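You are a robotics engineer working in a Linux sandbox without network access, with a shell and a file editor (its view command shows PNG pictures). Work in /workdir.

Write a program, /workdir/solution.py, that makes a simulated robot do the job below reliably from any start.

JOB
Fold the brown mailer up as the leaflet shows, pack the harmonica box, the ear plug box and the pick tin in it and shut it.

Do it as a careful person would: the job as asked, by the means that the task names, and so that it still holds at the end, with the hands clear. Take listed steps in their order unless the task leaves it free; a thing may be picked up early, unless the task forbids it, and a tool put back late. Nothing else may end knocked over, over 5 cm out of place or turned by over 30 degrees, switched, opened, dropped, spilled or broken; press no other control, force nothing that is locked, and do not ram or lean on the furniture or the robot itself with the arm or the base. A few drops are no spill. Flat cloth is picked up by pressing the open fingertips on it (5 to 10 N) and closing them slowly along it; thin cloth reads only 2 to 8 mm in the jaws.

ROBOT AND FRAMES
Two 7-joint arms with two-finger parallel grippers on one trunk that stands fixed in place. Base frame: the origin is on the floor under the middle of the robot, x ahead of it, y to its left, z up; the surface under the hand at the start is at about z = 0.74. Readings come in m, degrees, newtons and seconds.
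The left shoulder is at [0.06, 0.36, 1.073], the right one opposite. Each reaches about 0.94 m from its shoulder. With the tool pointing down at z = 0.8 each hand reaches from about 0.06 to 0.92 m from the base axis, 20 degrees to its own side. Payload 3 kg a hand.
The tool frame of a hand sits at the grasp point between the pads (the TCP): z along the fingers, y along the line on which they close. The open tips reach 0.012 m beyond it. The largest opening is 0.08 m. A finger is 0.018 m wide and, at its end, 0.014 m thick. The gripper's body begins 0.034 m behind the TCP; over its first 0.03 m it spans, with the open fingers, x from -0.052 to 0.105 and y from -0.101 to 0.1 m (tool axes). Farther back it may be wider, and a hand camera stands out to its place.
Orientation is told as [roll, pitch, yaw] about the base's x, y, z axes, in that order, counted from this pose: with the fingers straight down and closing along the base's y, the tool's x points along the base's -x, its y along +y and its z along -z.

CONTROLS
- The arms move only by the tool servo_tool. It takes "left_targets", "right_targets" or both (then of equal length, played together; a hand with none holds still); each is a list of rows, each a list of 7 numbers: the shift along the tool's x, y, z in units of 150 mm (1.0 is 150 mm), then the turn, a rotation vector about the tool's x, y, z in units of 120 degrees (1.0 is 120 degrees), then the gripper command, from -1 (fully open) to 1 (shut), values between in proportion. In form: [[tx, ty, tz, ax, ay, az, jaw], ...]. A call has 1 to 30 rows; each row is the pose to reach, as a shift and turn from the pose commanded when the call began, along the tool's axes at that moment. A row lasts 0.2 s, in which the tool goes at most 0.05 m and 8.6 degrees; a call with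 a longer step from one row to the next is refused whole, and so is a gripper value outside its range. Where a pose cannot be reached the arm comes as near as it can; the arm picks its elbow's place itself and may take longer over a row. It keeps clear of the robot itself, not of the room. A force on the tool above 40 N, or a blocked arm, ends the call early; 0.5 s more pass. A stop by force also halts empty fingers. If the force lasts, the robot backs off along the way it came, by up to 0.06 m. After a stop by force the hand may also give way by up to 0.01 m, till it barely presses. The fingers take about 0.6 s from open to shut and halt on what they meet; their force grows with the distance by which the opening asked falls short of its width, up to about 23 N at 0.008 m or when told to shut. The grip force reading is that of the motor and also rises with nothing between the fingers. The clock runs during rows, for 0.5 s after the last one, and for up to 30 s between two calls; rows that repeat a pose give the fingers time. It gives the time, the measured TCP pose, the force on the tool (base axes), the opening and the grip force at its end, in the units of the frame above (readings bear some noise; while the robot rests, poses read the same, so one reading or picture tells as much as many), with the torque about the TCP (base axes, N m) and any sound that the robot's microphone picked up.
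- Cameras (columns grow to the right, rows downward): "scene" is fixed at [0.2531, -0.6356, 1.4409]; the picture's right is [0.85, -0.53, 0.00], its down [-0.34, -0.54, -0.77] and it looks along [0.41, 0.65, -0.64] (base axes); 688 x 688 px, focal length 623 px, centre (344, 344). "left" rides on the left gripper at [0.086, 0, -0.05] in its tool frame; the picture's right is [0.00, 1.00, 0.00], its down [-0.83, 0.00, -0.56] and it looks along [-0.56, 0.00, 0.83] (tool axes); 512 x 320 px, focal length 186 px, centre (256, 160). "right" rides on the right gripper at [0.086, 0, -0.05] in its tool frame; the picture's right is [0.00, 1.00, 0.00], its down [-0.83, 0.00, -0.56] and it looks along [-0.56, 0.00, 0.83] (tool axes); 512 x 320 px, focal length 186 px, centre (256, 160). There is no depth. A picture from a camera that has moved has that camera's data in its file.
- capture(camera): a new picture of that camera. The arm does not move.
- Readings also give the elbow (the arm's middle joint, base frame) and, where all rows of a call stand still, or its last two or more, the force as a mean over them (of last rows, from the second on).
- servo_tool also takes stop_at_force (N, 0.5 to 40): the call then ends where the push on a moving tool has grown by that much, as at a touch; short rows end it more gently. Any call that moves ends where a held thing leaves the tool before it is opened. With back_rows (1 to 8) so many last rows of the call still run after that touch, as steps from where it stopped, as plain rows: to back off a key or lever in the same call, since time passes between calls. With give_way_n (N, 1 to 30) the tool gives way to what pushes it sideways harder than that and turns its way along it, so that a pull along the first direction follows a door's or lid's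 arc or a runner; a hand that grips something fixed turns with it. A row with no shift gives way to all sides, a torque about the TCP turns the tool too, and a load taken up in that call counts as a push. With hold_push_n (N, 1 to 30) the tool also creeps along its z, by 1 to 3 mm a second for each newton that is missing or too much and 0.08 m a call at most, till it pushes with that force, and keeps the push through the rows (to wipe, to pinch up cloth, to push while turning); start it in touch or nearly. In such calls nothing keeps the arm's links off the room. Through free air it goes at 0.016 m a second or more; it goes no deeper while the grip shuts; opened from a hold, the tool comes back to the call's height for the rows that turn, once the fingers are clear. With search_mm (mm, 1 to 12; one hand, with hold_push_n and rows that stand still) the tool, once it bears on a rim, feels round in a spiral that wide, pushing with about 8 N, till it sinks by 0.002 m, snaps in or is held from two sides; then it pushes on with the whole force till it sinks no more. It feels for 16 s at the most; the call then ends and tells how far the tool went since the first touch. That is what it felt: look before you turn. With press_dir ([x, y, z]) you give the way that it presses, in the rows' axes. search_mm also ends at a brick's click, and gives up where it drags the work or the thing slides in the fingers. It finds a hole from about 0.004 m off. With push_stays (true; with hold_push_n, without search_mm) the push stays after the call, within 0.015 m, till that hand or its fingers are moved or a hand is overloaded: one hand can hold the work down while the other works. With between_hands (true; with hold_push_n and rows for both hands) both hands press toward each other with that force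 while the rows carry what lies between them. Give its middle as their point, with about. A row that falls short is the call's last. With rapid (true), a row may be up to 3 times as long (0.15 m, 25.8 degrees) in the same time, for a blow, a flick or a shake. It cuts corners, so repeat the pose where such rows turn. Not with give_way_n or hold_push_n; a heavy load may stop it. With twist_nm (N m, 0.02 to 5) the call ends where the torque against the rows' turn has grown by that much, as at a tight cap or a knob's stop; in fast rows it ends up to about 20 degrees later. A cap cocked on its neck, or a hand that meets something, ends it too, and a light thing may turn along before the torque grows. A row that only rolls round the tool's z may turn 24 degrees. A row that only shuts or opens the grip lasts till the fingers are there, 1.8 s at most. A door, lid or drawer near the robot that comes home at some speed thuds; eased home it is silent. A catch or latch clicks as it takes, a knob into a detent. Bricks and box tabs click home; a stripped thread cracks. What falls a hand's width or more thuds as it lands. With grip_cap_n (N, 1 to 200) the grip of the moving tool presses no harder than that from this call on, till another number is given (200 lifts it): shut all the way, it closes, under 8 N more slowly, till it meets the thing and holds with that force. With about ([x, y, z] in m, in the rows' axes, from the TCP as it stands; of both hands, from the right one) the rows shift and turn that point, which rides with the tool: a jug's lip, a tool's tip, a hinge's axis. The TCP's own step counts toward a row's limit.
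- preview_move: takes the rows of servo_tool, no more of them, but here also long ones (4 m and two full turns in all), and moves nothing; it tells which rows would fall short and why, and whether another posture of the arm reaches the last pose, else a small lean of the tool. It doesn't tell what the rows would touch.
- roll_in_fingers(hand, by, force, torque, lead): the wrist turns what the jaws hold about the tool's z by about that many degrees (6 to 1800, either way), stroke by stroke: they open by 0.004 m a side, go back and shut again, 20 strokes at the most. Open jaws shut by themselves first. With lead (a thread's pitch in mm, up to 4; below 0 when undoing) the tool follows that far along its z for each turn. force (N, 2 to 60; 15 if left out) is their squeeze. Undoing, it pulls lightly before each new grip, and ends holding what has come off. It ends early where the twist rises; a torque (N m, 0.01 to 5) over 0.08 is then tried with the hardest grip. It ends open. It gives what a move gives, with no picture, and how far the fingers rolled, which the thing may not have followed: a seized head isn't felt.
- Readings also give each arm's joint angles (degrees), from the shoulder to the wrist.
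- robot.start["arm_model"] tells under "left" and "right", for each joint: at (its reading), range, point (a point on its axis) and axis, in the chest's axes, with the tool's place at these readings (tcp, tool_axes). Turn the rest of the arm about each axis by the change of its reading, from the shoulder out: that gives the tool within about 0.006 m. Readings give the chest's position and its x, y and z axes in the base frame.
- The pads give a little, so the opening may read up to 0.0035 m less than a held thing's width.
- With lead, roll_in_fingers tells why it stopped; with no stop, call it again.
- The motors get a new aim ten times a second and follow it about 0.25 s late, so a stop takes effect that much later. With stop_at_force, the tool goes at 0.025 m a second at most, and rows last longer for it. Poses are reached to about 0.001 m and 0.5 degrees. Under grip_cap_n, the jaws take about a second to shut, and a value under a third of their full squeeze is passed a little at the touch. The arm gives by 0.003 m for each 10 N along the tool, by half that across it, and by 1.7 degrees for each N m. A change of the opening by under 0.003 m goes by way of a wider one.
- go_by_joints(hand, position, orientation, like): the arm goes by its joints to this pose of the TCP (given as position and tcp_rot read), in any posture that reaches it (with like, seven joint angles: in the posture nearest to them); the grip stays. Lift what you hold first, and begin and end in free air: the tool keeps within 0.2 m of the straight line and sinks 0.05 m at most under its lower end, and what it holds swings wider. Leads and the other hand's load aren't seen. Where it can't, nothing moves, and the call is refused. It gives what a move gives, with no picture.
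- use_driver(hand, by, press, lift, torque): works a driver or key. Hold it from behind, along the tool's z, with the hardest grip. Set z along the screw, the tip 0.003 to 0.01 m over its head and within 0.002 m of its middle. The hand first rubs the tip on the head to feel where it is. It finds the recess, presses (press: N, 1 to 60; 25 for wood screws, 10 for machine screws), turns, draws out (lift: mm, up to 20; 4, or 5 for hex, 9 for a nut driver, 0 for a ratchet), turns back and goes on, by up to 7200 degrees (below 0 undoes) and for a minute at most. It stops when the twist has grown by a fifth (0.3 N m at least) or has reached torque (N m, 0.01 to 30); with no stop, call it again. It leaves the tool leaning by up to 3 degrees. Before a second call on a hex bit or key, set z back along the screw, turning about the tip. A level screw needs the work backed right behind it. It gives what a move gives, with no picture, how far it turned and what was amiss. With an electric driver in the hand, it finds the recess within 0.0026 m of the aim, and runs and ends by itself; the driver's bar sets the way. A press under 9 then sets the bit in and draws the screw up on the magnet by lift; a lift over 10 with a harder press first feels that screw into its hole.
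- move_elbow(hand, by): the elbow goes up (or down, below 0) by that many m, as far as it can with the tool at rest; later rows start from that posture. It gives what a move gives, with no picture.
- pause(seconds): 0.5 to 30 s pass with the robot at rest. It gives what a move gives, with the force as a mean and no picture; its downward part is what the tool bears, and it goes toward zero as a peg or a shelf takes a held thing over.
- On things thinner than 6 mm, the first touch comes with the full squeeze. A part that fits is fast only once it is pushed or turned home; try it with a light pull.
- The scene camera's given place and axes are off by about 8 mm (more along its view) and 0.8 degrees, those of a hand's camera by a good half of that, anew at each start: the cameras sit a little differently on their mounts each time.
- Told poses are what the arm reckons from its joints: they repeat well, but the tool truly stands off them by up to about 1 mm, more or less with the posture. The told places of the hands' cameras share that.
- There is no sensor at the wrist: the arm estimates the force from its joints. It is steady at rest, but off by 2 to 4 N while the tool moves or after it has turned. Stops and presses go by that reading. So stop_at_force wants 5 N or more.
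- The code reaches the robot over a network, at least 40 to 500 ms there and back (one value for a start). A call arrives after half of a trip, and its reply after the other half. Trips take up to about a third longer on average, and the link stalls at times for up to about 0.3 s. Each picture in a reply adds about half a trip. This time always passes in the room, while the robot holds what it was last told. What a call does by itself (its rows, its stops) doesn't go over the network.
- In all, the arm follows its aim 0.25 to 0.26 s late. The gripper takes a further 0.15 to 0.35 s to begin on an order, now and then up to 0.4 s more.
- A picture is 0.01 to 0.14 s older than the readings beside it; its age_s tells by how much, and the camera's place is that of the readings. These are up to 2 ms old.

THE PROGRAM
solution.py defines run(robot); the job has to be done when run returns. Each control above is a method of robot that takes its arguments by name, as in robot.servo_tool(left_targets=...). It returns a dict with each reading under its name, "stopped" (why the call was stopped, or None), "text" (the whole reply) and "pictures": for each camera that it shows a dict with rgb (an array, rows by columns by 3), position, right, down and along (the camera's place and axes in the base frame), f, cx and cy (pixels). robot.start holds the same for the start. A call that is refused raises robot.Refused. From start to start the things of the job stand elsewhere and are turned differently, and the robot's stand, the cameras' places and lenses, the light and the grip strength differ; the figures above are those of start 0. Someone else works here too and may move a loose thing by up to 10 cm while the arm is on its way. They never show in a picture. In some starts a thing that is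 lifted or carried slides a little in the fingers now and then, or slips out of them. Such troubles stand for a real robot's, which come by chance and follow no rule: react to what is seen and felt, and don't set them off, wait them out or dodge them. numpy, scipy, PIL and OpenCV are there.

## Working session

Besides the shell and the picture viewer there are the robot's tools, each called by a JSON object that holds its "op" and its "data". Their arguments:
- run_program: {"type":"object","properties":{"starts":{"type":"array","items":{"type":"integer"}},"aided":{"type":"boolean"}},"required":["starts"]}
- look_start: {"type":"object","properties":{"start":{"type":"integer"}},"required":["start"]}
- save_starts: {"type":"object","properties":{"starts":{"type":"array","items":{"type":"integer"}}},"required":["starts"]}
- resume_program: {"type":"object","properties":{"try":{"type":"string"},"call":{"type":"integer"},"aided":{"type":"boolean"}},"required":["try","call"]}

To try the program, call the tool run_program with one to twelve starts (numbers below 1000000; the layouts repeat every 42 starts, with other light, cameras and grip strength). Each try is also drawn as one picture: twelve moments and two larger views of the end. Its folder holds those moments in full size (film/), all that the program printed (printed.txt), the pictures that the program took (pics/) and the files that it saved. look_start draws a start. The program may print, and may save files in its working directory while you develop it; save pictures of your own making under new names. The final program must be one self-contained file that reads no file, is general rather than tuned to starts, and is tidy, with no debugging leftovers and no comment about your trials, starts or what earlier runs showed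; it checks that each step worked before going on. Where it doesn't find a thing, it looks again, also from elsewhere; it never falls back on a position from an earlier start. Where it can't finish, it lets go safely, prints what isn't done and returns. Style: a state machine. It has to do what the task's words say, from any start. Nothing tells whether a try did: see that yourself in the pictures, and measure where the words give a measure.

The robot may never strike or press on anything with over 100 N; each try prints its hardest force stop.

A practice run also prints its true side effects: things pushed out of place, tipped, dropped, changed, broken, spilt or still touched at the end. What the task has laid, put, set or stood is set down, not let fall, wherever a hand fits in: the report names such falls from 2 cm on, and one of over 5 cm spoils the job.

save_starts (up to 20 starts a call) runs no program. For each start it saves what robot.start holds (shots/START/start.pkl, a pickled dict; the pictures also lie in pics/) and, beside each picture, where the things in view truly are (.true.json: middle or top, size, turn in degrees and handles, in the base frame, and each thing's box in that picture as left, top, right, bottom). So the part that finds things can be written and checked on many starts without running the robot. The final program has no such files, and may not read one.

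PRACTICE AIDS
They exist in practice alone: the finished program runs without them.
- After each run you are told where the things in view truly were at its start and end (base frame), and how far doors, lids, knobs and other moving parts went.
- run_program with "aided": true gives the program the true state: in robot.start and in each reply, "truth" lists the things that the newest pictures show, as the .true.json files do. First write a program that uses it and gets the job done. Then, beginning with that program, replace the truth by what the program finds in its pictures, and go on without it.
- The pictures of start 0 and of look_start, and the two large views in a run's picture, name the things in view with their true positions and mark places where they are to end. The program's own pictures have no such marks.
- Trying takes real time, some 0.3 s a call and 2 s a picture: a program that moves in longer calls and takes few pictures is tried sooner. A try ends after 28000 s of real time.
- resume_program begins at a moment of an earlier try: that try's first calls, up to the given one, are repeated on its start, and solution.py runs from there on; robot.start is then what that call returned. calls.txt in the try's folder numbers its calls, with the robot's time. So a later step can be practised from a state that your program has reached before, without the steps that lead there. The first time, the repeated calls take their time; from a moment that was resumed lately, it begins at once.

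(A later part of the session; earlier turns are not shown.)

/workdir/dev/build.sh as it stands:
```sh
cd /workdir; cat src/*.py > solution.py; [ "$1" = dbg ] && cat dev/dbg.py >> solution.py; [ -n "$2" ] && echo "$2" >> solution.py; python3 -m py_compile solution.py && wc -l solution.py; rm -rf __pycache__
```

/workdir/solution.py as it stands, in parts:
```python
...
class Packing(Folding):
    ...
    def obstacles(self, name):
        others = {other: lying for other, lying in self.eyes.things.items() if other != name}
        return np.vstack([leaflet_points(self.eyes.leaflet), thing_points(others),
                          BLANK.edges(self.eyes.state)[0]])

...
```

```bash
cd /workdir && sed -n 1,59p src/b_blank.py; sed -n 60,508p src/h_job.py
```

```text
# ---------------------------------------------------------------- the mailer

Panel = namedtuple('Panel', 'parent crease outline')


def both_halves(half):
    return half + [(x, -y) for x, y in half[::-1]]


def blank_panels():
    """The flat blank.  A panel folds up by a right-handed turn about its crease."""
    panels = {
        'floor': Panel(None, None, both_halves([(-49, 88.2), (49, 88.2)])),
        'front': Panel('floor', [(-49, -84.8), (-49, 84.8)], both_halves(
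            [(-111.3, 3), (-116, 9.3), (-122.1, 11), (-122.1, 84.8), (-49, 84.8)])),
        'back': Panel('floor', [(49, 84.8), (49, -84.8)],
                      both_halves([(49, 84.8), (122.1, 84.8)])),
        'lid': Panel('back', [(122.1, 77.2), (122.1, -77.2)],
                     both_halves([(122.1, 77.2), (216.6, 77.2)])),
        'flap': Panel('lid', [(216.6, 72), (216.6, -72)],
                      both_halves([(216.6, 72), (257, 72), (267, 70), (275, 65), (280, 57),
                                   (282, 47)]))}
    ear = [(52.5, 84.8), (52.5, 125), (56, 129), (104, 129), (118.4, 104), (119.5, 84.8)]
    left_side = {
        'front ear': ('front', 84.8, -119.5, -52.5, [(-x, y) for x, y in ear[::-1]]),
        'back ear': ('back', 84.8, 52.5, 119.5, ear),
        'wing': ('lid', 77.2, 126, 209, [(125.5, 77.2), (132, 100), (145.5, 121), (164.5, 140.3),
                                         (186.3, 140.3), (208.3, 77.2)]),
        'outer': ('floor', 88.2, -49, 49,
                  [(-50.5, 88.2), (-50.5, 161.3), (50.5, 161.3), (50.5, 88.2)]),
        'top': ('outer', 161.3, -46, 46, [(-46, 161.3), (-46, 168.1), (46, 168.1), (46, 161.3)]),
        'inner': ('top', 168.1, -46, 46,
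                  [(-46, 168.1), (-43, 238.8), (-11, 238.8), (-9, 242), (9, 242), (11, 238.8),
                   (43, 238.8), (46, 168.1)])}
    for side in (LEFT, RIGHT):
        for name, (parent, y, x0, x1, outline) in left_side.items():
            prefix = hand_on(side) + ' '
            panels[prefix + name] = Panel(parent if parent in panels else prefix + parent,
                                          [(x0, side * y), (x1, side * y)][::side],
                                          [(px, side * py) for px, py in outline][::side])
    return panels


PANELS = blank_panels()
NAMES = list(PANELS)
SLOTS = [[(x, side * y) for x, y in ((-11, 79.2), (11, 79.2), (11, 83.6), (-11, 83.6))][::side]
         for side in (LEFT, RIGHT)]
POSE = ['x', 'y', 'yaw', 'tilt']        # tilt: the floor rocks up about its front crease


class Blank:
    """Which panel covers each spot of the flat blank, and points along its cuts and creases."""
    SCALE, BORDER = 4, 300

    def __init__(self):
        self.map = np.full((2 * self.SCALE * self.BORDER,) * 2, 255, np.uint8)
        loops = [(i, panel.outline) for i, panel in enumerate(PANELS.values())]
        for label, loop in loops + [(255, slot) for slot in SLOTS]:

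    def has_card(self, hand):
        return 1.2 < self.arms.width(hand) < 7

    def holds_front(self, hold):
        """Whether that grip is on, and the wall has not slid in it."""
        if not self.grip or self.grip.hold != hold or not self.has_card(self.grip.hand):
            return False
        spot = (-49, self.grip.y, 0)
        return np.linalg.norm(self.grip.frame.to_base(spot) - self.eyes.frame.to_base(spot)) < 7

    def hold_front(self, hold, upright=True):
        """Take the front wall; only then does the other hand let go of the mailer."""
        if self.holds_front(hold):
            return
        hand = hold[0]
        if self.grip and self.grip.hand == hand:
            self.release_front()
        elif upright:
            self.park(np.sign(hold[1]))
        for _ in range(3):
            angle = self.eyes.measure('front', self.eyes.state['front'], 40, [hand])
            grip = FrontGrip(hold, self.eyes.frame, 87 if upright else np.clip(angle, 62, 87))
            astride = grip.way(angle, 50, upright=True, step=15)
            above = Way(astride.place - 60 * astride.axes[:, 2], astride.axes, 50)
            self.go(hand, above, astride, free=True)
            self.go(hand, grip.way(angle, 22, upright=True, rows=2),
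                    grip.way(gap=12, step=6, rows=3), grip.way(gap=0, rows=2))
            if self.has_card(hand):
                self.release_front()
                self.stop_pressing()
                self.grip, self.eyes.state['front'] = grip, grip.angle
                return
            self.go(hand, Way(gap=50, rows=3), above._replace(step=15), free=True)
        raise Trouble('the front wall cannot be taken hold of')

    def release_front(self):
        grip, self.grip = self.grip, None
        if grip:
            self.go(grip.hand, Way(gap=50, rows=3), grip.way(out=60, step=15), free=True)

    def bear_down(self, angle=87):
        """Set the held front wall at that angle, and press the floor on the table with it."""
        grip = self.grip
        self.go(grip.hand, *[grip.way(a, lift=-5, step=6) for a in span(grip.angle, angle, 6)])
        grip.angle = self.eyes.state['front'] = angle

    def has_strayed(self):
        return (abs(self.eyes.frame.pose - self.work_place) > (24, 24, 5)).any()

    def steady(self, hold):
        """Hold the mailer down by its front wall, back at its work place if it has strayed."""
        if self.grip:
            self.bear_down()
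        self.hold_front(hold)
        if self.has_strayed():
            self.park(-np.sign(self.grip.y))
            self.slide(np.linspace(self.grip.frame.pose, self.work_place, 8))
        self.bear_down()

    def slide(self, poses, spare=()):
        """Slide the held mailer through the poses.  Tells whether it arrived."""
        grip, ways = self.grip, []
        for pose in poses:
            grip.frame = Frame(*pose)
            ways.append(grip.way(lift=1, step=14, turn=4))
        self.go(grip.hand, *ways, grip.way())
        self.eyes.state.update(zip(POSE, poses[-1]))
        self.eyes.locate(spare=spare)
        return (abs(self.eyes.frame.pose - poses[-1]) < (12, 12, 4)).all()

    def withdraw(self, hand):
        place, axes, gap = self.arms.aim[hand][:3]
        back = place - 50 * axes[:, 2]
        self.go(hand, Way(gap=min(max(gap, self.arms.width(hand) + 10), 80), rows=3),
                Way(back, step=10), Way(np.r_[back[:2], max(back[2], TABLE + 260)], step=25))

    def let_go(self):
        """Take both hands off the work; the one that holds it goes last."""
        holder = self.grip.hand if self.grip else self.presser
        for hand in sorted(HANDS, key=lambda hand: hand == holder):
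            with suppress(Trouble):
                if hand == holder:
                    self.release_front()
                self.withdraw(hand)


class Folding(Handwork):
    """The steps that make a box of the blank.  Each tells whether it worked."""

    def __init__(self, robot):
        super().__init__(robot)
        self.survey_eyes = cycle([(430, 220, 1130), (480, 120, 1160), (400, 300, 1160)])
        self.pry_heights = cycle([1.1, 0.5, 1.7, 0.0])

    def survey(self):
        self.stop_pressing()
        self.rest_right_arm(ELBOW_IN)
        lookout = camera_at(next(self.survey_eyes), ry(24) @ DOWN, gap=80)
        self.go('left', lookout)
        self.arms.set_posture('left', lookout, LEFT_ELBOW_UP)
        return self.eyes.survey()

    def pry_side(self):
        """The side of the blank from which the right hand comes at its front edge."""
        return RIGHT if self.eyes.state['yaw'] < 56 else LEFT

    def at_front_edge(self, out, z, y, lean=14, **pace):
        """The low corner of the shut fingers' outer face, that far out from the front crease."""
        axes = from_side(np.sign(y), lean)
        corner = (8.7, 12.8 * np.sign(axes[0, 1]), 12)
        return self.eyes.frame.way((-49 - out, y, z), axes, 0, corner, **pace)

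    def on_front_wall(self, angle, radius, dz, y, lean=14, **pace):
        out, z = radius * unit(angle) + 1.5 * unit(angle - 90)
        return self.at_front_edge(out, z + 1.5 + dz, y, lean, **pace)

    def make_room(self):
        """Push the blank on by its front edge if the leaflet is in the way of the prying hand."""
        frame, leaflet = self.eyes.frame, leaflet_points(self.eyes.leaflet)
        ways = [self.at_front_edge(FRONT_EDGE + 9, 0, y * self.pry_side()) for y in (17, 50, 80)]
        push = next((push for push in range(0, 120, 10) if all(
            hand_clearance(way, leaflet - push * frame.turn[:, 0]) > 12 for way in ways)), 120)
        if not push:
            return True

        def tips(x, z, **pace):
            return frame.way((x - 57.7 - FRONT_EDGE, 5, z), rz(180) @ DOWN, 80, **pace)

        self.go('left', Way(self.arms.aim['left'].place + (-60, 150, 80)))
        self.go('right', tips(60, 130), tips(-8, 40), tips(-8, 8, step=15), free=True)
        self.go('right', tips(-6, 1.5, step=1.5), tips(push + 15, 1.5, step=6),
                tips(push + 5, 10, step=6), tips(push + 5, 130), free=True)
        self.eyes.state.update(zip('xy', frame.to_base((push + 15, 0, 0))))
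        return 'survey'

    def pry_front(self):
        """Hold the floor down, press a fingertip against the front edge and lift it by friction."""
        side, frame = self.pry_side(), self.eyes.frame
        y, z, radius = 17 * side, next(self.pry_heights), FRONT_EDGE - 4.5
        if not self.presser:
            self.go('right', frame.way((-150, 150 * side, 130), from_side(side, 14), 0))
            self.press('left', 26, -48 * side, rz(-25 * side) @ ry(22) @ rz(-179) @ DOWN, 50, 8)
        self.go('right', self.at_front_edge(FRONT_EDGE + 9, 35, 60 * side), free=True)
        if not self.eyes.glance({}) or np.linalg.norm(self.eyes.frame.pose - frame.pose) > 12:
            return 'survey'
        self.go('right', self.at_front_edge(FRONT_EDGE + 9, 30, y),
                self.at_front_edge(FRONT_EDGE + 9, 6, y, step=15), free=True)
        self.go('right', self.at_front_edge(FRONT_EDGE + 7, 3.5, y, step=3),
                self.at_front_edge(FRONT_EDGE + 3, z, y, step=1),
                self.at_front_edge(radius, z, y, step=1))
        y += self.arms.lag('right') @ frame.turn[:, 1]
        self.go('right', *[self.on_front_wall(a, radius - a / 25, z, y) for a in span(0, 36, 2.5)])
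        self.go('right', self.on_front_wall(36, FRONT_EDGE + 8, z, y, step=5),
                self.at_front_edge(FRONT_EDGE + 9, 25, y, step=10),
                self.at_front_edge(FRONT_EDGE + 9, 20, 80 * side), free=True)
        return self.eyes.measure('front', 9, 0, ['right']) > 5

    def fold_front(self):
        """Push the front wall up and past upright, and wait there till the crease has set."""
        y, radius = 80 * self.pry_side(), FRONT_EDGE - 3
        rest = max(self.eyes.state['front'], 12)
        low = 3 + radius * (sind(rest) - sind(12))
        self.go('right', self.at_front_edge(FRONT_EDGE + 9, low + 17, y),
                self.at_front_edge(FRONT_EDGE + 7, low, y, step=6),
                self.at_front_edge(radius * cosd(rest) - 0.5, low, y, step=2),
                *[self.at_front_edge(radius * cosd(a), 3 + radius * (sind(a) - sind(12)), y)
                  for a in span(rest, max(rest, 45), 4)])
        self.go('right', self.on_front_wall(55, FRONT_EDGE, -14, y, 18, step=5),
                self.on_front_wall(70, FRONT_EDGE, -16, y, 22, step=6),
                *[self.on_front_wall(a, 56, 0, y, 22, step=7) for a in span(90, 120, 8)])
        self.arms.wait(4)
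        self.go('right', *[self.on_front_wall(a, 58, 0, y, 22, step=10) for a in span(120, 90, 12)],
                self.at_front_edge(70, 60, y, 22, step=10),
                self.at_front_edge(70, 100, y, 22, step=20), free=True)
        angle = self.eyes.measure('front', 67, 0, ['right'])
        return 'pry up the front wall' if angle < 5 else angle > 55

    def turn_to_robot(self):
        """A blank that lies crosswise is turned round far enough for the usual grip."""
        if self.pry_side() == RIGHT:
            return True
        room = Room(self.eyes)
        goal = room.work_place(lid_flat=False)
        self.hold_front(CROSSED_HOLD, upright=False)
        self.stand_by(goal + (20, 70, 0))
        self.slide(room.path(self.grip.frame.pose, goal + (15, -10, 45), self.grip.y))
        self.release_front()
        self.rest_right_arm(ELBOW_IN)
        self.go('right', self.at_front_edge(70, 110, -80, 22), free=True)
        return self.pry_side() == RIGHT

    def stand_by(self, place):
        way = Frame(*place).way((30, 230, 210), rz(-120) @ DOWN)
        self.go('left', way)
        self.arms.set_posture('left', way, LEFT_ELBOW_UP)

    def slide_blank(self):
        room = Room(self.eyes)
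        self.work_place = room.work_place(lid_flat=True)
        self.hold_front(SLIDING_HOLD, upright=False)
        self.stand_by(self.work_place)
        return self.slide(room.path(self.grip.frame.pose, self.work_place, self.grip.y), ['left'])

    def crease_back(self):
        """Hold the back wall down and rock the floor up, so that the lid then stands off."""
        self.hold_front(SLIDING_HOLD, upright=False)

        def rock(start, end, step):
            self.go('right', *[
                self.grip.way(self.grip.angle - 0.48 * a, rock=a, step=step if a > 3 else 3)
                for a in span(start, end, 6)])

        self.press('left', 98, 62, ry(20) @ rx(-18) @ rz(-160) @ DOWN, 0, 6)
        rock(0, 66, 8)
        self.arms.wait(5)
        rock(66, 38, 10)
        self.stop_pressing(90)
        self.go('left', self.shifted('left', (-40, 200, 60)), free=True)
        rock(38, 0, 10)
        return self.eyes.measure('back', 27, 0, ['left']) > 18

    def under_lid(self, angle, axes, y=55, off=22, radius=183, **pace):
        """The shut fingers across the outside of the lid, with the back wall at that angle."""
        x, z = radius * unit(angle) + off * unit(angle - 90)
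        return self.eyes.frame.way((49 + x, y, 1.5 + z), axes, 0, **pace)

    def raise_back(self):
        """Reach under the lid and swing it over with the back wall."""
        axes, angle = rz(8) @ from_side(LEFT, 55, 1), self.eyes.state['back']
        self.go('left', self.eyes.frame.way((150, 220, 150), axes, 0),
                self.under_lid(angle, axes, 130, 20, 195),
                self.under_lid(angle, axes, 85, 34, 195, step=15),
                self.under_lid(angle, axes, 55, 34, 195, step=10),
                self.under_lid(angle + 3, axes, radius=195, step=10),
                self.under_lid(max(angle + 3, 45), axes, radius=195, step=15), free=True)
        if not self.presser:
            self.release_front()
            self.press('right', -6, -222, from_side(RIGHT, 10), 58, 11)
            self.eyes.glance({'back': 40, 'tilt': 2}, POOR_FIT)
            self.eyes.state['tilt'] = 0.0
        self.go('left', *[
            self.under_lid(a, axes, radius=np.interp(a, (30, 90), (195, 183)), step=20)
            for a in span(48, 142, 8)])
        self.arms.wait(3)
        self.go('left', *[self.under_lid(a, axes, step=30) for a in span(142, 66, 10)],
                self.under_lid(66, axes, 200), free=True)
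        return self.eyes.measure('back', 73, 20, ['left']) > 55

    def set_back(self):
        """Press the back wall right down, so that it springs back only as far as upright."""
        frame, axes = self.eyes.frame, rz(-172) @ DOWN

        def push(angle, lean, step):
            x, z = 58 * unit(angle) + 1.5 * unit(angle - 90)
            return frame.way((49 + x, 20, 1.5 + z), ry(lean) @ axes, 0, (-8.7, 0, 12), step=step)

        self.go('left', frame.way((170, 240, 190), rz(-40) @ DOWN),
                frame.way((190, 200, 150), ry(10) @ axes), frame.way((180, 20, 62), ry(15) @ axes),
                free=True)
        self.go('left', push(90, 20, 20), push(110, 20, 10), push(135, 5, 8),
                *[push(a, 0, 3) for a in span(140, 158, 6)])
        self.arms.wait(7)
        self.go('left', push(135, 0, 8), push(110, 15, 12), push(90, 20, 12),
                frame.way((150, 20, 80), ry(15) @ axes, step=15),
                frame.way((160, 240, 190), rz(-120) @ DOWN))
        self.park(LEFT)
        self.eyes.state.update({'front': 63, 'left back ear': -19, 'right back ear': -19})
        return self.eyes.measure('back', 90, 60, ['left']) > 84

    def slide_on(self):
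        """With its lid up, the mailer can go back as far as the left hand needs it to."""
        room = Room(self.eyes)
        self.work_place = room.work_place(lid_flat=False)
        if self.has_strayed():
            self.stop_pressing()
            self.hold_front(SLIDING_HOLD)
            self.slide(room.path(self.grip.frame.pose, self.work_place, self.grip.y), ['left'])
            self.release_front()
            self.rest_right_arm(ELBOW_IN)
            self.park(RIGHT)
        return not self.has_strayed()

    def fold_front_ear(self, side):
        hand, axes = hand_on(side), from_side(side, 20)
        self.steady(EAR_HOLDS[side])
        self.eyes.locate(spare=[hand])

        def sweep(angle, radius=33, z=42, step=8):
            y, x = radius * unit(angle)
            return self.eyes.frame.way((x - 49, side * (84.8 + y), z), axes, 0, step=step)

        self.go(hand, sweep(-55, 45, 110, 40), sweep(-55, 45, step=20), free=True)
        self.go(hand, *[sweep(a) for a in span(-30, 120, 13)])
        self.arms.wait(6)
        self.go(hand, sweep(100), sweep(70), sweep(40), sweep(30, 40, 110, 20), free=True)
        self.eyes.state['back'] = 71
        return self.eyes.measure(hand + ' front ear', 87, 0, [hand]) > EAR_FOLDED

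    def fold_back_ear(self, side):
        hand, axes, frame = hand_on(side), from_side(side, 75, 1), self.eyes.frame

        def pad(x, y, gap, z=43, **pace):
            point = (0, np.sign(axes[0, 1]) * gap / 2, 12)
            return frame.way((x, side * y, z), axes, gap, point, **pace)

        def sweep(angle, step):
            y, x = np.interp(angle, (0, 90, 150), (37, 28, 27)) * unit(angle)
            x += np.interp(angle, (85, 120), (0, 13.5))
            return pad(49 - x, 84.8 + y, np.interp(angle, (0, 65), (64, 0)), step=step)

        self.go(hand, frame.way((-40, side * 220, 190), from_side(side, 15)),
                frame.way((-30, side * 220, 190), from_side(side, 15, 1)), pad(30, 190, 80, 103),
                pad(91, 150, 80, 52, step=25), pad(91, 112, 80, 52, step=10), free=True)
        self.go(hand, pad(60, 118, 70, 50, step=8), *[sweep(a, 8) for a in span(0, 155, 10.5)])
        self.arms.wait(5)
        self.go(hand, *[sweep(a, 10) for a in span(155, 95, 15)], pad(12, 125, 0, step=12),
                pad(-10, 200, 0, 103), free=True)
        self.eyes.state['back'] = 78
        if self.eyes.measure(hand + ' back ear', 84, -20, [hand]) < EAR_FOLDED:
            return False
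        if self.eyes.angle_of(hand + ' front ear', 55) < EAR_FOLDED:
            return f'fold the {hand} front ear'
        return True

    def straighten_back(self):
        """The side walls only roll home over the ears of an upright back wall."""
        axes = from_side(LEFT, 60, 1)
        self.go('left', self.under_lid(68, axes, 200, 35),
                self.under_lid(68, axes, off=35, step=25), free=True)
        self.go('left', *[self.under_lid(a, axes, step=12) for a in span(68, 93, 8)])
        self.go('left', self.under_lid(88, axes, step=3), self.under_lid(80, axes, step=15),
                self.under_lid(80, axes, 200))
        self.park(LEFT, DOWN)
        self.arms.set_posture('left', self.arms.aim['left'], LEFT_ELBOW_OUT)
        return self.eyes.measure('back', 90, 70, ['left']) > 85

    def beside_wall(self, side, y, z, gap=0, **pace):
        """The outer face of the inner finger, leaning in at a side wall."""
        point = (0, -side * (gap / 2 + 13.5 if gap else 12.8), 12)
        return self.eyes.frame.way((-8, side * y, z), rx(-side * 28) @ DOWN, gap, point, **pace)

    def astride_wall(self, side, z, gap, lean=0, **pace):
        """The fingers astride a side wall, with the outer pad against it."""
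        axes, point = rx(-side * lean) @ DOWN, (0, side * max(gap, 9) / 2, 12)
        return self.eyes.frame.way((-8, side * 89.7, z), axes, gap, point, **pace)

    def raise_side_wall(self, side):
        """Roll the floor to lift the strip's end, reach under it and stand it up."""
        hand, grip, pivot = hand_on(side), self.grip, -135 if side == LEFT else 90
        self.go(hand, self.beside_wall(side, 262, 150), self.beside_wall(side, 262, 35, step=25),
                free=True)
        self.go(grip.hand, grip.way(), grip.rolled(16 * side, pivot, turn=3))
        self.go(hand, self.beside_wall(side, 218, 34, step=10))
        self.go(grip.hand, grip.way(turn=3), grip.way(lift=-5, step=2))
        arc = ((28, 0), (36, 0), (45, 10), (55, 20), (65, 34), (75, 34), (86, 34))
        self.go(hand, *[self.beside_wall(side, *(151 * unit(a) + (79.2, -18)), gap, step=10)
                        for a, gap in arc])
        self.bear_down(90)
        self.eyes.state.update({'back': 85, hand + ' top': 9, hand + ' inner': 6,
                                hand + ' front ear': 89, hand + ' back ear': 89})
        return self.eyes.measure(hand + ' outer', 84, 0) > 60

    def roll_side_wall(self, side):
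        """Roll the strip over the ears, squeeze it double and press its tab into the slot."""
        hand, clicks = hand_on(side), self.arms.clicks
        self.steady(WALL_HOLDS[side])
        self.park(side, DOWN)
        if not self.raise_side_wall(side):
            return False
        roll = [(88.2, 74.6) + 33 * unit(90 + a) + 1.5 * unit(a) for a in span(0, 100, 14)]
        self.go(hand, self.beside_wall(side, 94, 108, 34, step=8),
                *[self.beside_wall(side, y, z, 34, step=4) for y, z in roll])
        astride = partial(self.astride_wall, side)
        down = ((55, 34, 22), (50, 32, 14), (44, 30, 6), (38, 28, 0), (38, 20, 0))
        self.go(hand, *[astride(*stage, step=3, turn=4, rows=3) for stage in down])
        squeeze = ((41, 15), (44, 12), (47, 9), (50, 6))
        self.go(hand, *[astride(*stage, rows=4) for stage in squeeze], Way(gap=0, rows=2))
        self.press_tab_home(side, clicks)
        self.go(hand, astride(33, 0, step=3), Way(gap=30, rows=3), astride(110, 30, step=20),
                free=True)
        self.arms.limit_grip(hand, FULL_GRIP)
        if self.arms.clicks == clicks:
            raise Trouble(f'the tab of the {hand} wall has not clicked home')
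        self.eyes.state.update({hand + ' outer': 90, hand + ' top': 88, hand + ' inner': 92,
                                hand + ' front ear': 89, hand + ' back ear': 89})
        return True

    def press_tab_home(self, side, clicks):
        """The palm presses on the doubled wall, pinched so lightly that its halves can slide."""
        hand, astride = hand_on(side), partial(self.astride_wall, side)
        for force in (10, 6, 14, 10):
            self.arms.limit_grip(hand, force)
            self.go(hand, Way(gap=0), astride(35, 0, step=3))
            for z in (28, 25, 22.5):
                self.go(hand, astride(z, 0, step=1.5))
                if self.arms.clicks > clicks:
                    return
            self.go(hand, astride(36, 0, step=3), Way(gap=14, rows=3))

    def fold_wing(self, side):
        """Sweep the wing in, and pinch it nearly flat on the lid till the crease has set."""
        hand, axes = hand_on(side), from_side(side, 80)
        self.steady(WING_HOLDS[side])
        self.eyes.locate(spare=[hand])
        frame, back, lid = self.eyes.frame, self.eyes.state['back'], self.eyes.state['lid']
        behind = 81 + np.clip(73.1 * cosd(back) + 54 * cosd(back + lid), 0, 17)

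        def pad(x, y, **pace):
            gap = np.clip(2 * (78 - x), 0, 80)
            return frame.way((x + gap / 2, side * y, 127), axes, gap, **pace)

        def sweep(angle):
            y, x = np.interp(angle, (0, 90, 150), (50, 46, 38)) * unit(angle)
            hinge = np.interp(angle, (80, 130), (48, 56)) + np.interp(angle, (80, 100), (13.5, 0))
            return pad(hinge - x, 77.2 + y, step=12)

        self.go(hand, frame.way((20, side * 200, 170), from_side(side, 40), 0), pad(20, 158),
                pad(behind, 158, step=25), pad(behind, 127, step=15), free=True)
        self.go(hand, pad(78, 127, step=7), *[sweep(a) for a in span(0, 125, 11)])
        self.go(hand, *[frame.way((46, side * y, 127), axes, gap, rows=2)
                        for y, gap in ((52, 60), (46, 40), (43, 28), (43, 17))])
        self.arms.wait(8)
        self.go(hand, Way(gap=80, rows=2), frame.way((15, side * 43, 127), axes, step=12),
                frame.way((15, side * 150, 127), axes, step=25), free=True)
        return self.eyes.measure(hand + ' wing', 93, 0, [hand]) > 82

    def open_lid(self):
        """Take the lid back by its flap, out of the way; this creases the flap too."""
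        frame = self.eyes.frame

        def flap(lid, radius=49, gap=None, **pace):
            x, z = (49, 1.5 + radius) + 73.1 * unit(86) + 94.5 * unit(90 + lid)
            return frame.way((x, 36, z), from_side(LEFT, 24), gap, **pace)

        self.go('left', frame.way((0, 240, 260), from_side(LEFT, 15, 0)),
                frame.way((50, 160, 290), from_side(LEFT, 22), 70), flap(0, 100), flap(0, step=20),
                free=True)
        self.go('left', flap(0, gap=0, rows=2))
        self.go('left', *[flap(a, step=15) for a in span(0, -120, 8)])
        self.arms.wait(6)
        self.go('left', *[flap(a, step=15) for a in span(-120, -80, 9)])
        self.go('left', flap(-80, gap=50, rows=2), flap(-80, 130, step=20),
                frame.way((100, 160, 235), from_side(LEFT, 22)),
                frame.way((60, 250, 220), from_side(LEFT, 22)), free=True)
        self.eyes.state.update(flap=76, back=86)
        return self.eyes.measure('lid', -70, -90, ['left']) < -45
```

```bash
cd /workdir && sh dev/build.sh && awk 'length>100' solution.py | wc -l; python3 -m pyflakes solution.py 2>&1 | head
```

```text
1776 solution.py
0
python3.13: No module named pyflakes
```

{"op": "run_program", "data": {"starts": [269,270,271,273,276,285,286,287,289,291,293,311]}}

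```text
start 269: the program ran to its end; ended at 665 s after 301 calls; force stops 0; side effects: none; picture: runs/074_start269/film.png
truly, at the start (base frame, m): brown mailer middle [0.563, 0.287, 0.741], turned -61.0 degrees; harmonica box middle [0.585, -0.017, 0.751], turned 2.0 degrees; brown mailer inside top [0.566, 0.289, 0.743], turned -61.0 degrees; ear plug box middle [0.478, 0.015, 0.749], turned -13.0 degrees; pick tin middle [0.676, -0.007, 0.748], turned -91.0 degrees; brown mailer left back ear middle [0.585, 0.421, 0.741], turned to 0.0 degrees (shut 90.0, open 0.0); folded blue baby shirt middle [0.595, -0.195, 0.77], turned -89.0 degrees; brown mailer left outer wall middle [0.502, 0.397, 0.741], turned to -0.0 degrees (shut 90.0, open 0.0); brown mailer left wall top middle [0.483, 0.432, 0.741], turned to 0.0 degrees (shut 90.0, open 0.0); folded grey baby shirt middle [0.603, -0.192, 0.75], turned -91.0 degrees; brown mailer left inner wall middle [0.465, 0.466, 0.741], turned to 0.0 degrees (shut 90.0, open 0.0); brown mailer back wall middle [0.638, 0.329, 0.741], turned to -0.0 degrees (shut 90.0, open 0.0); brown mailer left lid wing middle [0.66, 0.459, 0.741], turned to 0.0 degrees (shut 90.0, open 0.0); brown mailer left front ear middle [0.438, 0.34, 0.741], turned to -0.0 degrees (shut 90.0, open 0.0); brown mailer right front ear middle [0.54, 0.154, 0.741], turned to -0.0 degrees (shut 90.0, open 0.0); brown mailer lid middle [0.711, 0.369, 0.741], turned to -0.0 degrees (shut 90.0, open 0.0)
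truly, at the end (base frame, m): brown mailer lid middle [0.509, 0.203, 0.812], turned to 92.3 degrees (shut 90.0, open 0.0); brown mailer left wall top middle [0.424, 0.21, 0.815], turned to 83.2 degrees (shut 90.0, open 0.0); brown mailer back wall middle [0.513, 0.251, 0.778], turned to 90.5 degrees (shut 90.0, open 0.0); brown mailer right wall top middle [0.594, 0.195, 0.815], turned to 82.6 degrees (shut 90.0, open 0.0); brown mailer left lid wing middle [0.435, 0.212, 0.786], turned to 94.2 degrees (shut 90.0, open 0.0); brown mailer left inner wall middle [0.428, 0.209, 0.78], turned to 96.2 degrees (shut 90.0, open 0.0); brown mailer left outer wall middle [0.421, 0.21, 0.778], turned to 89.7 degrees (shut 90.0, open 0.0); brown mailer right inner wall middle [0.59, 0.195, 0.78], turned to 96.8 degrees (shut 90.0, open 0.0); brown mailer right outer wall middle [0.597, 0.194, 0.778], turned to 89.7 degrees (shut 90.0, open 0.0); brown mailer tuck flap middle [0.505, 0.156, 0.777], turned to 87.3 degrees (shut 90.0, open 0.0); brown mailer front wall middle [0.505, 0.153, 0.778], turned to 89.9 degrees (shut 90.0, open 0.0); folded blue baby shirt middle [0.595, -0.195, 0.77], turned -89.0 degrees; folded grey baby shirt middle [0.603, -0.192, 0.75], turned -91.0 degrees; mailer leaflet middle [0.83, -0.142, 0.873], turned -89.0 degrees
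truly, parts that move: brown mailer left back ear turns from 90 (shut) to 0 (open) degrees: 0 at the start, -43.2 to 144.3 on the way, 89.4 at the end; brown mailer left outer wall turns from 90 (shut) to 0 (open) degrees: -0 at the start, -2.8 to 90 on the way, 89.7 at the end; brown mailer left wall top turns from 90 (shut) to 0 (open) degrees: 0 at the start, -2.9 to 98.3 on the way, 83.2 at the end; brown mailer left inner wall turns from 90 (shut) to 0 (open) degrees: 0 at the start, -2.7 to 110.9 on the way, 96.2 at the end; brown mailer back wall turns from 90 (shut) to 0 (open) degrees: -0 at the start, -0 to 152.2 on the way, 90.5 at the end; brown mailer left lid wing turns from 90 (shut) to 0 (open) degrees: 0 at the start, -1.5 to 158.7 on the way, 94.2 at the end; brown mailer left front ear turns from 90 (shut) to 0 (open) degrees: -0 at the start, -0 to 151.1 on the way, 89.4 at the end; brown mailer right front ear turns from 90 (shut) to 0 (open) degrees: -0 at the start, -0 to 147.6 on the way, 89.4 at the end
The mailer is folded, packed and shut.

start 270: the program ran to its end; ended at 708 s after 332 calls; force stops 0; side effects: none; picture: runs/074_start270/film.png
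truly, at the start (base frame, m): brown mailer middle [0.429, 0.246, 0.741], turned -70.0 degrees; harmonica box middle [0.446, -0.095, 0.751], turned 4.0 degrees; brown mailer inside top [0.433, 0.248, 0.743], turned -70.0 degrees; ear plug box middle [0.355, 0.024, 0.749], turned -90.0 degrees; pick tin middle [0.553, -0.022, 0.748], turned -96.0 degrees; mailer leaflet middle [0.691, -0.177, 0.873], turned -91.0 degrees; folded blue baby shirt middle [0.445, -0.245, 0.77], turned -89.0 degrees; folded grey baby shirt middle [0.453, -0.242, 0.75], turned -91.0 degrees; brown mailer left outer wall middle [0.386, 0.364, 0.741], turned to -0.0 degrees (shut 90.0, open 0.0); brown mailer left back ear middle [0.471, 0.375, 0.741], turned to 0.0 degrees (shut 90.0, open 0.0); brown mailer left wall top middle [0.372, 0.401, 0.741], turned to 0.0 degrees (shut 90.0, open 0.0); brown mailer left front ear middle [0.313, 0.317, 0.741], turned to -0.0 degrees (shut 90.0, open 0.0); brown mailer back wall middle [0.509, 0.276, 0.741], turned to -0.0 degrees (shut 90.0, open 0.0); brown mailer front wall middle [0.349, 0.217, 0.741], turned to -0.0 degrees (shut 90.0, open 0.0); brown mailer left inner wall middle [0.358, 0.437, 0.741], turned to 0.0 degrees (shut 90.0, open 0.0); brown mailer left lid wing middle [0.551, 0.402, 0.741], turned to 0.0 degrees (shut 90.0, open 0.0)
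truly, at the end (base frame, m): brown mailer lid middle [0.477, 0.201, 0.812], turned to 92.3 degrees (shut 90.0, open 0.0); brown mailer left wall top middle [0.392, 0.207, 0.815], turned to 79.5 degrees (shut 90.0, open 0.0); brown mailer back wall middle [0.481, 0.249, 0.778], turned to 90.5 degrees (shut 90.0, open 0.0); brown mailer right wall top middle [0.562, 0.194, 0.815], turned to 80.8 degrees (shut 90.0, open 0.0); brown mailer left lid wing middle [0.402, 0.21, 0.786], turned to 93.8 degrees (shut 90.0, open 0.0); brown mailer left inner wall middle [0.396, 0.206, 0.78], turned to 99.9 degrees (shut 90.0, open 0.0); folded blue baby shirt middle [0.445, -0.245, 0.77], turned -89.0 degrees; brown mailer left outer wall middle [0.389, 0.207, 0.778], turned to 89.7 degrees (shut 90.0, open 0.0); brown mailer right inner wall middle [0.558, 0.194, 0.78], turned to 98.5 degrees (shut 90.0, open 0.0); brown mailer right outer wall middle [0.565, 0.193, 0.778], turned to 89.7 degrees (shut 90.0, open 0.0); brown mailer tuck flap middle [0.473, 0.154, 0.777], turned to 87.3 degrees (shut 90.0, open 0.0); brown mailer front wall middle [0.473, 0.151, 0.778], turned to 89.9 degrees (shut 90.0, open 0.0); folded grey baby shirt middle [0.453, -0.242, 0.75], turned -91.0 degrees; mailer leaflet middle [0.691, -0.177, 0.873], turned -91.0 degrees
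truly, parts that move: brown mailer left outer wall turns from 90 (shut) to 0 (open) degrees: -0 at the start, -0 to 90.3 on the way, 89.7 at the end; brown mailer left back ear turns from 90 (shut) to 0 (open) degrees: 0 at the start, -38.9 to 138.3 on the way, 89.4 at the end; brown mailer left wall top turns from 90 (shut) to 0 (open) degrees: 0 at the start, -2.8 to 92 on the way, 79.5 at the end; brown mailer left front ear turns from 90 (shut) to 0 (open) degrees: -0 at the start, -0 to 149 on the way, 89.4 at the end; brown mailer back wall turns from 90 (shut) to 0 (open) degrees: -0 at the start, -0 to 151.2 on the way, 90.5 at the end; brown mailer front wall turns from 90 (shut) to 0 (open) degrees: -0 at the start, -0 to 118.4 on the way, 89.9 at the end; brown mailer left inner wall turns from 90 (shut) to 0 (open) degrees: 0 at the start, -2.7 to 109.8 on the way, 99.9 at the end; brown mailer left lid wing turns from 90 (shut) to 0 (open) degrees: 0 at the start, -1.5 to 159.3 on the way, 93.8 at the end
The mailer is folded, packed and shut.

start 271: the program ran to its end; ended at 366 s after 142 calls; force stops 1, the hardest at 40 N; side effects: none; picture: runs/074_start271/film.png
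truly, at the start (base frame, m): brown mailer middle [0.442, 0.202, 0.741], turned -86.0 degrees; harmonica box middle [0.482, -0.132, 0.751], turned -141.0 degrees; brown mailer inside top [0.446, 0.203, 0.743], turned -86.0 degrees; ear plug box middle [0.372, -0.117, 0.749], turned 46.0 degrees; pick tin middle [0.594, -0.089, 0.748], turned 37.0 degrees; mailer leaflet middle [0.746, -0.233, 0.873], turned -91.0 degrees; folded blue baby shirt middle [0.495, -0.295, 0.77], turned -89.0 degrees; brown mailer left back ear middle [0.519, 0.314, 0.741], turned to 0.0 degrees (shut 90.0, open 0.0); folded grey baby shirt middle [0.503, -0.292, 0.75], turned -91.0 degrees; brown mailer back wall middle [0.528, 0.208, 0.741], turned to -0.0 degrees (shut 90.0, open 0.0); brown mailer left outer wall middle [0.434, 0.327, 0.741], turned to -0.0 degrees (shut 90.0, open 0.0); brown mailer left lid wing middle [0.603, 0.317, 0.741], turned to 0.0 degrees (shut 90.0, open 0.0); brown mailer left wall top middle [0.431, 0.367, 0.741], turned to -0.0 degrees (shut 90.0, open 0.0); brown mailer lid middle [0.611, 0.214, 0.741], turned to -0.0 degrees (shut 90.0, open 0.0); brown mailer left inner wall middle [0.429, 0.406, 0.741], turned to -0.0 degrees (shut 90.0, open 0.0); brown mailer left front ear middle [0.351, 0.303, 0.741], turned to -0.0 degrees (shut 90.0, open 0.0)
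truly, at the end (base frame, m): brown mailer middle [0.467, 0.312, 0.741], turned -90.0 degrees; harmonica box middle [0.482, -0.132, 0.751], turned -141.0 degrees; brown mailer inside top [0.471, 0.312, 0.743], turned -90.0 degrees; ear plug box middle [0.372, -0.117, 0.749], turned 46.0 degrees; pick tin middle [0.594, -0.089, 0.748], turned 37.0 degrees; brown mailer tuck flap middle [0.535, 0.312, 0.941], turned to 0.9 degrees (shut 90.0, open 0.0); brown mailer left lid wing middle [0.528, 0.416, 0.86], turned to -1.2 degrees (shut 90.0, open 0.0); brown mailer lid middle [0.528, 0.312, 0.861], turned to 0.6 degrees (shut 90.0, open 0.0); brown mailer right lid wing middle [0.529, 0.209, 0.86], turned to -1.2 degrees (shut 90.0, open 0.0); brown mailer left inner wall middle [0.466, 0.411, 0.814], turned to 60.8 degrees (shut 90.0, open 0.0); brown mailer left wall top middle [0.466, 0.446, 0.802], turned to 52.7 degrees (shut 90.0, open 0.0); brown mailer right front ear middle [0.424, 0.226, 0.782], turned to 86.9 degrees (shut 90.0, open 0.0); brown mailer left front ear middle [0.424, 0.398, 0.782], turned to 86.7 degrees (shut 90.0, open 0.0); brown mailer left back ear middle [0.498, 0.401, 0.779], turned to 81.3 degrees (shut 90.0, open 0.0); brown mailer left outer wall middle [0.466, 0.424, 0.77], turned to 50.8 degrees (shut 90.0, open 0.0); brown mailer right back ear middle [0.498, 0.224, 0.779], turned to 81.7 degrees (shut 90.0, open 0.0)
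truly, parts that move: brown mailer left back ear turns from 90 (shut) to 0 (open) degrees: 0 at the start, -41.6 to 140.7 on the way, 81.3 at the end; brown mailer back wall turns from 90 (shut) to 0 (open) degrees: -0 at the start, -0 to 151.9 on the way, 83.8 at the end; brown mailer left outer wall turns from 90 (shut) to 0 (open) degrees: -0 at the start, -3.3 to 90.3 on the way, 50.8 at the end; brown mailer left lid wing turns from 90 (shut) to 0 (open) degrees: 0 at the start, -1.5 to 0.8 on the way, -1.2 at the end; brown mailer left wall top turns from 90 (shut) to 0 (open) degrees: -0 at the start, -3.5 to 95.7 on the way, 52.7 at the end; brown mailer lid turns from 90 (shut) to 0 (open) degrees: -0 at the start, -0.3 to 9.1 on the way, 0.6 at the end; brown mailer left inner wall turns from 90 (shut) to 0 (open) degrees: -0 at the start, -3.4 to 112.3 on the way, 60.8 at the end; brown mailer left front ear turns from 90 (shut) to 0 (open) degrees: -0 at the start, -0 to 148.3 on the way, 86.7 at the end
Stopped at "roll in the left wall": a hand is blocked.
Not done: roll in the left wall, roll in the right wall, fold the right wing, fold the left wing, open the lid, turn the box, pack the ear plug box, pack the pick tin, pack the harmonica box, bring the lid over, tuck the flap in, press the lid shut, take the hands away

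start 273: the program ran to its end; ended at 665 s after 306 calls; force stops 0; side effects: none; picture: runs/074_start273/film.png
truly, at the start (base frame, m): brown mailer middle [0.54, 0.248, 0.741], turned -86.0 degrees; harmonica box middle [0.569, -0.07, 0.751], turned 1.0 degrees; brown mailer inside top [0.544, 0.248, 0.743], turned -86.0 degrees; ear plug box middle [0.452, 0.015, 0.749], turned 132.0 degrees; pick tin middle [0.678, -0.015, 0.748], turned 110.0 degrees; brown mailer left front ear middle [0.448, 0.348, 0.741], turned to -0.0 degrees (shut 90.0, open 0.0); brown mailer left outer wall middle [0.531, 0.372, 0.741], turned to -0.0 degrees (shut 90.0, open 0.0); brown mailer left wall top middle [0.528, 0.412, 0.741], turned to -0.0 degrees (shut 90.0, open 0.0); brown mailer front wall middle [0.455, 0.242, 0.741], turned to -0.0 degrees (shut 90.0, open 0.0); brown mailer left inner wall middle [0.525, 0.451, 0.741], turned to -0.0 degrees (shut 90.0, open 0.0); brown mailer left back ear middle [0.616, 0.36, 0.741], turned to 0.0 degrees (shut 90.0, open 0.0); folded blue baby shirt middle [0.595, -0.245, 0.77], turned -89.0 degrees; brown mailer back wall middle [0.625, 0.254, 0.741], turned to -0.0 degrees (shut 90.0, open 0.0); folded grey baby shirt middle [0.603, -0.242, 0.75], turned -91.0 degrees; brown mailer right inner wall middle [0.554, 0.045, 0.741], turned to 0.0 degrees (shut 90.0, open 0.0); brown mailer right front ear middle [0.464, 0.136, 0.741], turned to -0.0 degrees (shut 90.0, open 0.0)
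truly, at the end (base frame, m): brown mailer middle [0.514, 0.204, 0.741], turned -5.0 degrees; brown mailer lid middle [0.514, 0.205, 0.812], turned to 91.8 degrees (shut 90.0, open 0.0); brown mailer left wall top middle [0.43, 0.212, 0.815], turned to 82.3 degrees (shut 90.0, open 0.0); brown mailer back wall middle [0.519, 0.253, 0.778], turned to 90.9 degrees (shut 90.0, open 0.0); brown mailer right wall top middle [0.599, 0.197, 0.815], turned to 81.4 degrees (shut 90.0, open 0.0); brown mailer left inner wall middle [0.433, 0.211, 0.78], turned to 97.1 degrees (shut 90.0, open 0.0); brown mailer left outer wall middle [0.426, 0.212, 0.778], turned to 89.7 degrees (shut 90.0, open 0.0); brown mailer right inner wall middle [0.595, 0.197, 0.78], turned to 98.0 degrees (shut 90.0, open 0.0); brown mailer right outer wall middle [0.603, 0.197, 0.778], turned to 89.7 degrees (shut 90.0, open 0.0); brown mailer left front ear middle [0.427, 0.184, 0.777], turned to 89.4 degrees (shut 90.0, open 0.0); brown mailer tuck flap middle [0.51, 0.158, 0.777], turned to 87.8 degrees (shut 90.0, open 0.0); brown mailer front wall middle [0.51, 0.155, 0.778], turned to 89.4 degrees (shut 90.0, open 0.0); folded blue baby shirt middle [0.595, -0.245, 0.77], turned -89.0 degrees; folded grey baby shirt middle [0.603, -0.242, 0.75], turned -91.0 degrees; mailer leaflet middle [0.835, -0.173, 0.873], turned -91.0 degrees
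truly, parts that move: brown mailer left front ear turns from 90 (shut) to 0 (open) degrees: -0 at the start, -0 to 147.8 on the way, 89.4 at the end; brown mailer left outer wall turns from 90 (shut) to 0 (open) degrees: -0 at the start, -4 to 90.3 on the way, 89.7 at the end; brown mailer left wall top turns from 90 (shut) to 0 (open) degrees: -0 at the start, -3.2 to 97.9 on the way, 82.3 at the end; brown mailer front wall turns from 90 (shut) to 0 (open) degrees: -0 at the start, -0 to 118.2 on the way, 89.4 at the end; brown mailer left inner wall turns from 90 (shut) to 0 (open) degrees: -0 at the start, -3 to 111.7 on the way, 97.1 at the end; brown mailer left back ear turns from 90 (shut) to 0 (open) degrees: 0 at the start, -45 to 140.3 on the way, 89.4 at the end; brown mailer back wall turns from 90 (shut) to 0 (open) degrees: -0 at the start, -0 to 152.7 on the way, 90.9 at the end; brown mailer right inner wall turns from 90 (shut) to 0 (open) degrees: 0 at the start, -2.1 to 111.7 on the way, 98 at the end
The mailer is folded, packed and shut.

start 276: the program ran to its end; ended at 696 s after 298 calls; force stops 0; side effects: none; picture: runs/074_start276/film.png
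truly, at the start (base frame, m): brown mailer middle [0.487, 0.168, 0.741], turned -73.0 degrees; harmonica box middle [0.553, -0.143, 0.751], turned 178.0 degrees; brown mailer inside top [0.491, 0.169, 0.743], turned -73.0 degrees; ear plug box middle [0.428, -0.086, 0.749], turned -177.0 degrees; pick tin middle [0.647, -0.054, 0.748], turned -125.0 degrees; brown mailer left lid wing middle [0.618, 0.315, 0.741], turned to 0.0 degrees (shut 90.0, open 0.0); brown mailer lid middle [0.649, 0.217, 0.741], turned to -0.0 degrees (shut 90.0, open 0.0); brown mailer left back ear middle [0.537, 0.294, 0.741], turned to 0.0 degrees (shut 90.0, open 0.0); brown mailer back wall middle [0.569, 0.192, 0.741], turned to -0.0 degrees (shut 90.0, open 0.0); brown mailer tuck flap middle [0.726, 0.239, 0.741], turned to -0.0 degrees (shut 90.0, open 0.0); brown mailer left outer wall middle [0.451, 0.288, 0.741], turned to -0.0 degrees (shut 90.0, open 0.0); brown mailer right lid wing middle [0.678, 0.117, 0.741], turned to 0.0 degrees (shut 90.0, open 0.0); brown mailer right back ear middle [0.598, 0.09, 0.741], turned to 0.0 degrees (shut 90.0, open 0.0); brown mailer left wall top middle [0.44, 0.326, 0.741], turned to 0.0 degrees (shut 90.0, open 0.0); folded blue baby shirt middle [0.545, -0.295, 0.77], turned -89.0 degrees; brown mailer left inner wall middle [0.429, 0.363, 0.741], turned to 0.0 degrees (shut 90.0, open 0.0)
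truly, at the end (base frame, m): brown mailer lid middle [0.478, 0.203, 0.812], turned to 91.8 degrees (shut 90.0, open 0.0); brown mailer left wall top middle [0.393, 0.207, 0.815], turned to 84.6 degrees (shut 90.0, open 0.0); brown mailer back wall middle [0.481, 0.251, 0.778], turned to 90.8 degrees (shut 90.0, open 0.0); brown mailer right wall top middle [0.563, 0.198, 0.815], turned to 81.7 degrees (shut 90.0, open 0.0); brown mailer left lid wing middle [0.403, 0.21, 0.786], turned to 93.0 degrees (shut 90.0, open 0.0); brown mailer left inner wall middle [0.397, 0.207, 0.78], turned to 94.8 degrees (shut 90.0, open 0.0); brown mailer left outer wall middle [0.39, 0.207, 0.778], turned to 89.6 degrees (shut 90.0, open 0.0); brown mailer right inner wall middle [0.56, 0.198, 0.78], turned to 97.7 degrees (shut 90.0, open 0.0); brown mailer right outer wall middle [0.567, 0.198, 0.778], turned to 89.7 degrees (shut 90.0, open 0.0); brown mailer tuck flap middle [0.476, 0.156, 0.777], turned to 87.8 degrees (shut 90.0, open 0.0); brown mailer left front ear middle [0.392, 0.18, 0.777], turned to 89.4 degrees (shut 90.0, open 0.0); brown mailer front wall middle [0.476, 0.153, 0.778], turned to 89.5 degrees (shut 90.0, open 0.0); folded blue baby shirt middle [0.545, -0.295, 0.77], turned -89.0 degrees; folded grey baby shirt middle [0.553, -0.292, 0.75], turned -91.0 degrees; mailer leaflet middle [0.799, -0.225, 0.873], turned -90.0 degrees
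truly, parts that move: brown mailer left lid wing turns from 90 (shut) to 0 (open) degrees: 0 at the start, -1.6 to 160.7 on the way, 93 at the end; brown mailer lid turns from 90 (shut) to 0 (open) degrees: -0 at the start, -113.8 to 92 on the way, 91.8 at the end; brown mailer left back ear turns from 90 (shut) to 0 (open) degrees: 0 at the start, -46.4 to 140.4 on the way, 89.4 at the end; brown mailer back wall turns from 90 (shut) to 0 (open) degrees: -0 at the start, -0 to 153.1 on the way, 90.8 at the end; brown mailer tuck flap turns from 90 (shut) to 0 (open) degrees: -0 at the start, -0 to 130.5 on the way, 87.8 at the end; brown mailer left outer wall turns from 90 (shut) to 0 (open) degrees: -0 at the start, -2.6 to 90.3 on the way, 89.6 at the end; brown mailer right lid wing turns from 90 (shut) to 0 (open) degrees: 0 at the start, -1.5 to 162.3 on the way, 92.2 at the end; brown mailer right back ear turns from 90 (shut) to 0 (open) degrees: 0 at the start, -46.4 to 140.8 on the way, 89.4 at the end
The mailer is folded, packed and shut.

start 285: the program ran to its end; ended at 738 s after 286 calls; force stops 0; side effects: none; picture: runs/074_start285/film.png
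truly, at the start (base frame, m): brown mailer middle [0.507, 0.296, 0.741], turned -82.0 degrees; harmonica box middle [0.63, -0.002, 0.751], turned 5.0 degrees; brown mailer inside top [0.511, 0.297, 0.743], turned -82.0 degrees; ear plug box middle [0.41, -0.033, 0.749], turned -99.0 degrees; pick tin middle [0.635, 0.089, 0.748], turned 29.0 degrees; brown mailer left front ear middle [0.409, 0.39, 0.741], turned to -0.0 degrees (shut 90.0, open 0.0); brown mailer front wall middle [0.423, 0.285, 0.741], turned to -0.0 degrees (shut 90.0, open 0.0); brown mailer left outer wall middle [0.49, 0.42, 0.741], turned to -0.0 degrees (shut 90.0, open 0.0); folded blue baby shirt middle [0.545, -0.195, 0.77], turned -89.0 degrees; brown mailer left wall top middle [0.484, 0.46, 0.741], turned to -0.0 degrees (shut 90.0, open 0.0); folded grey baby shirt middle [0.553, -0.192, 0.75], turned -91.0 degrees; brown mailer right front ear middle [0.438, 0.179, 0.741], turned to -0.0 degrees (shut 90.0, open 0.0); brown mailer right inner wall middle [0.535, 0.095, 0.741], turned to 0.0 degrees (shut 90.0, open 0.0); brown mailer left inner wall middle [0.479, 0.498, 0.741], turned to -0.0 degrees (shut 90.0, open 0.0); brown mailer left back ear middle [0.576, 0.413, 0.741], turned to 0.0 degrees (shut 90.0, open 0.0); brown mailer back wall middle [0.592, 0.308, 0.741], turned to -0.0 degrees (shut 90.0, open 0.0)
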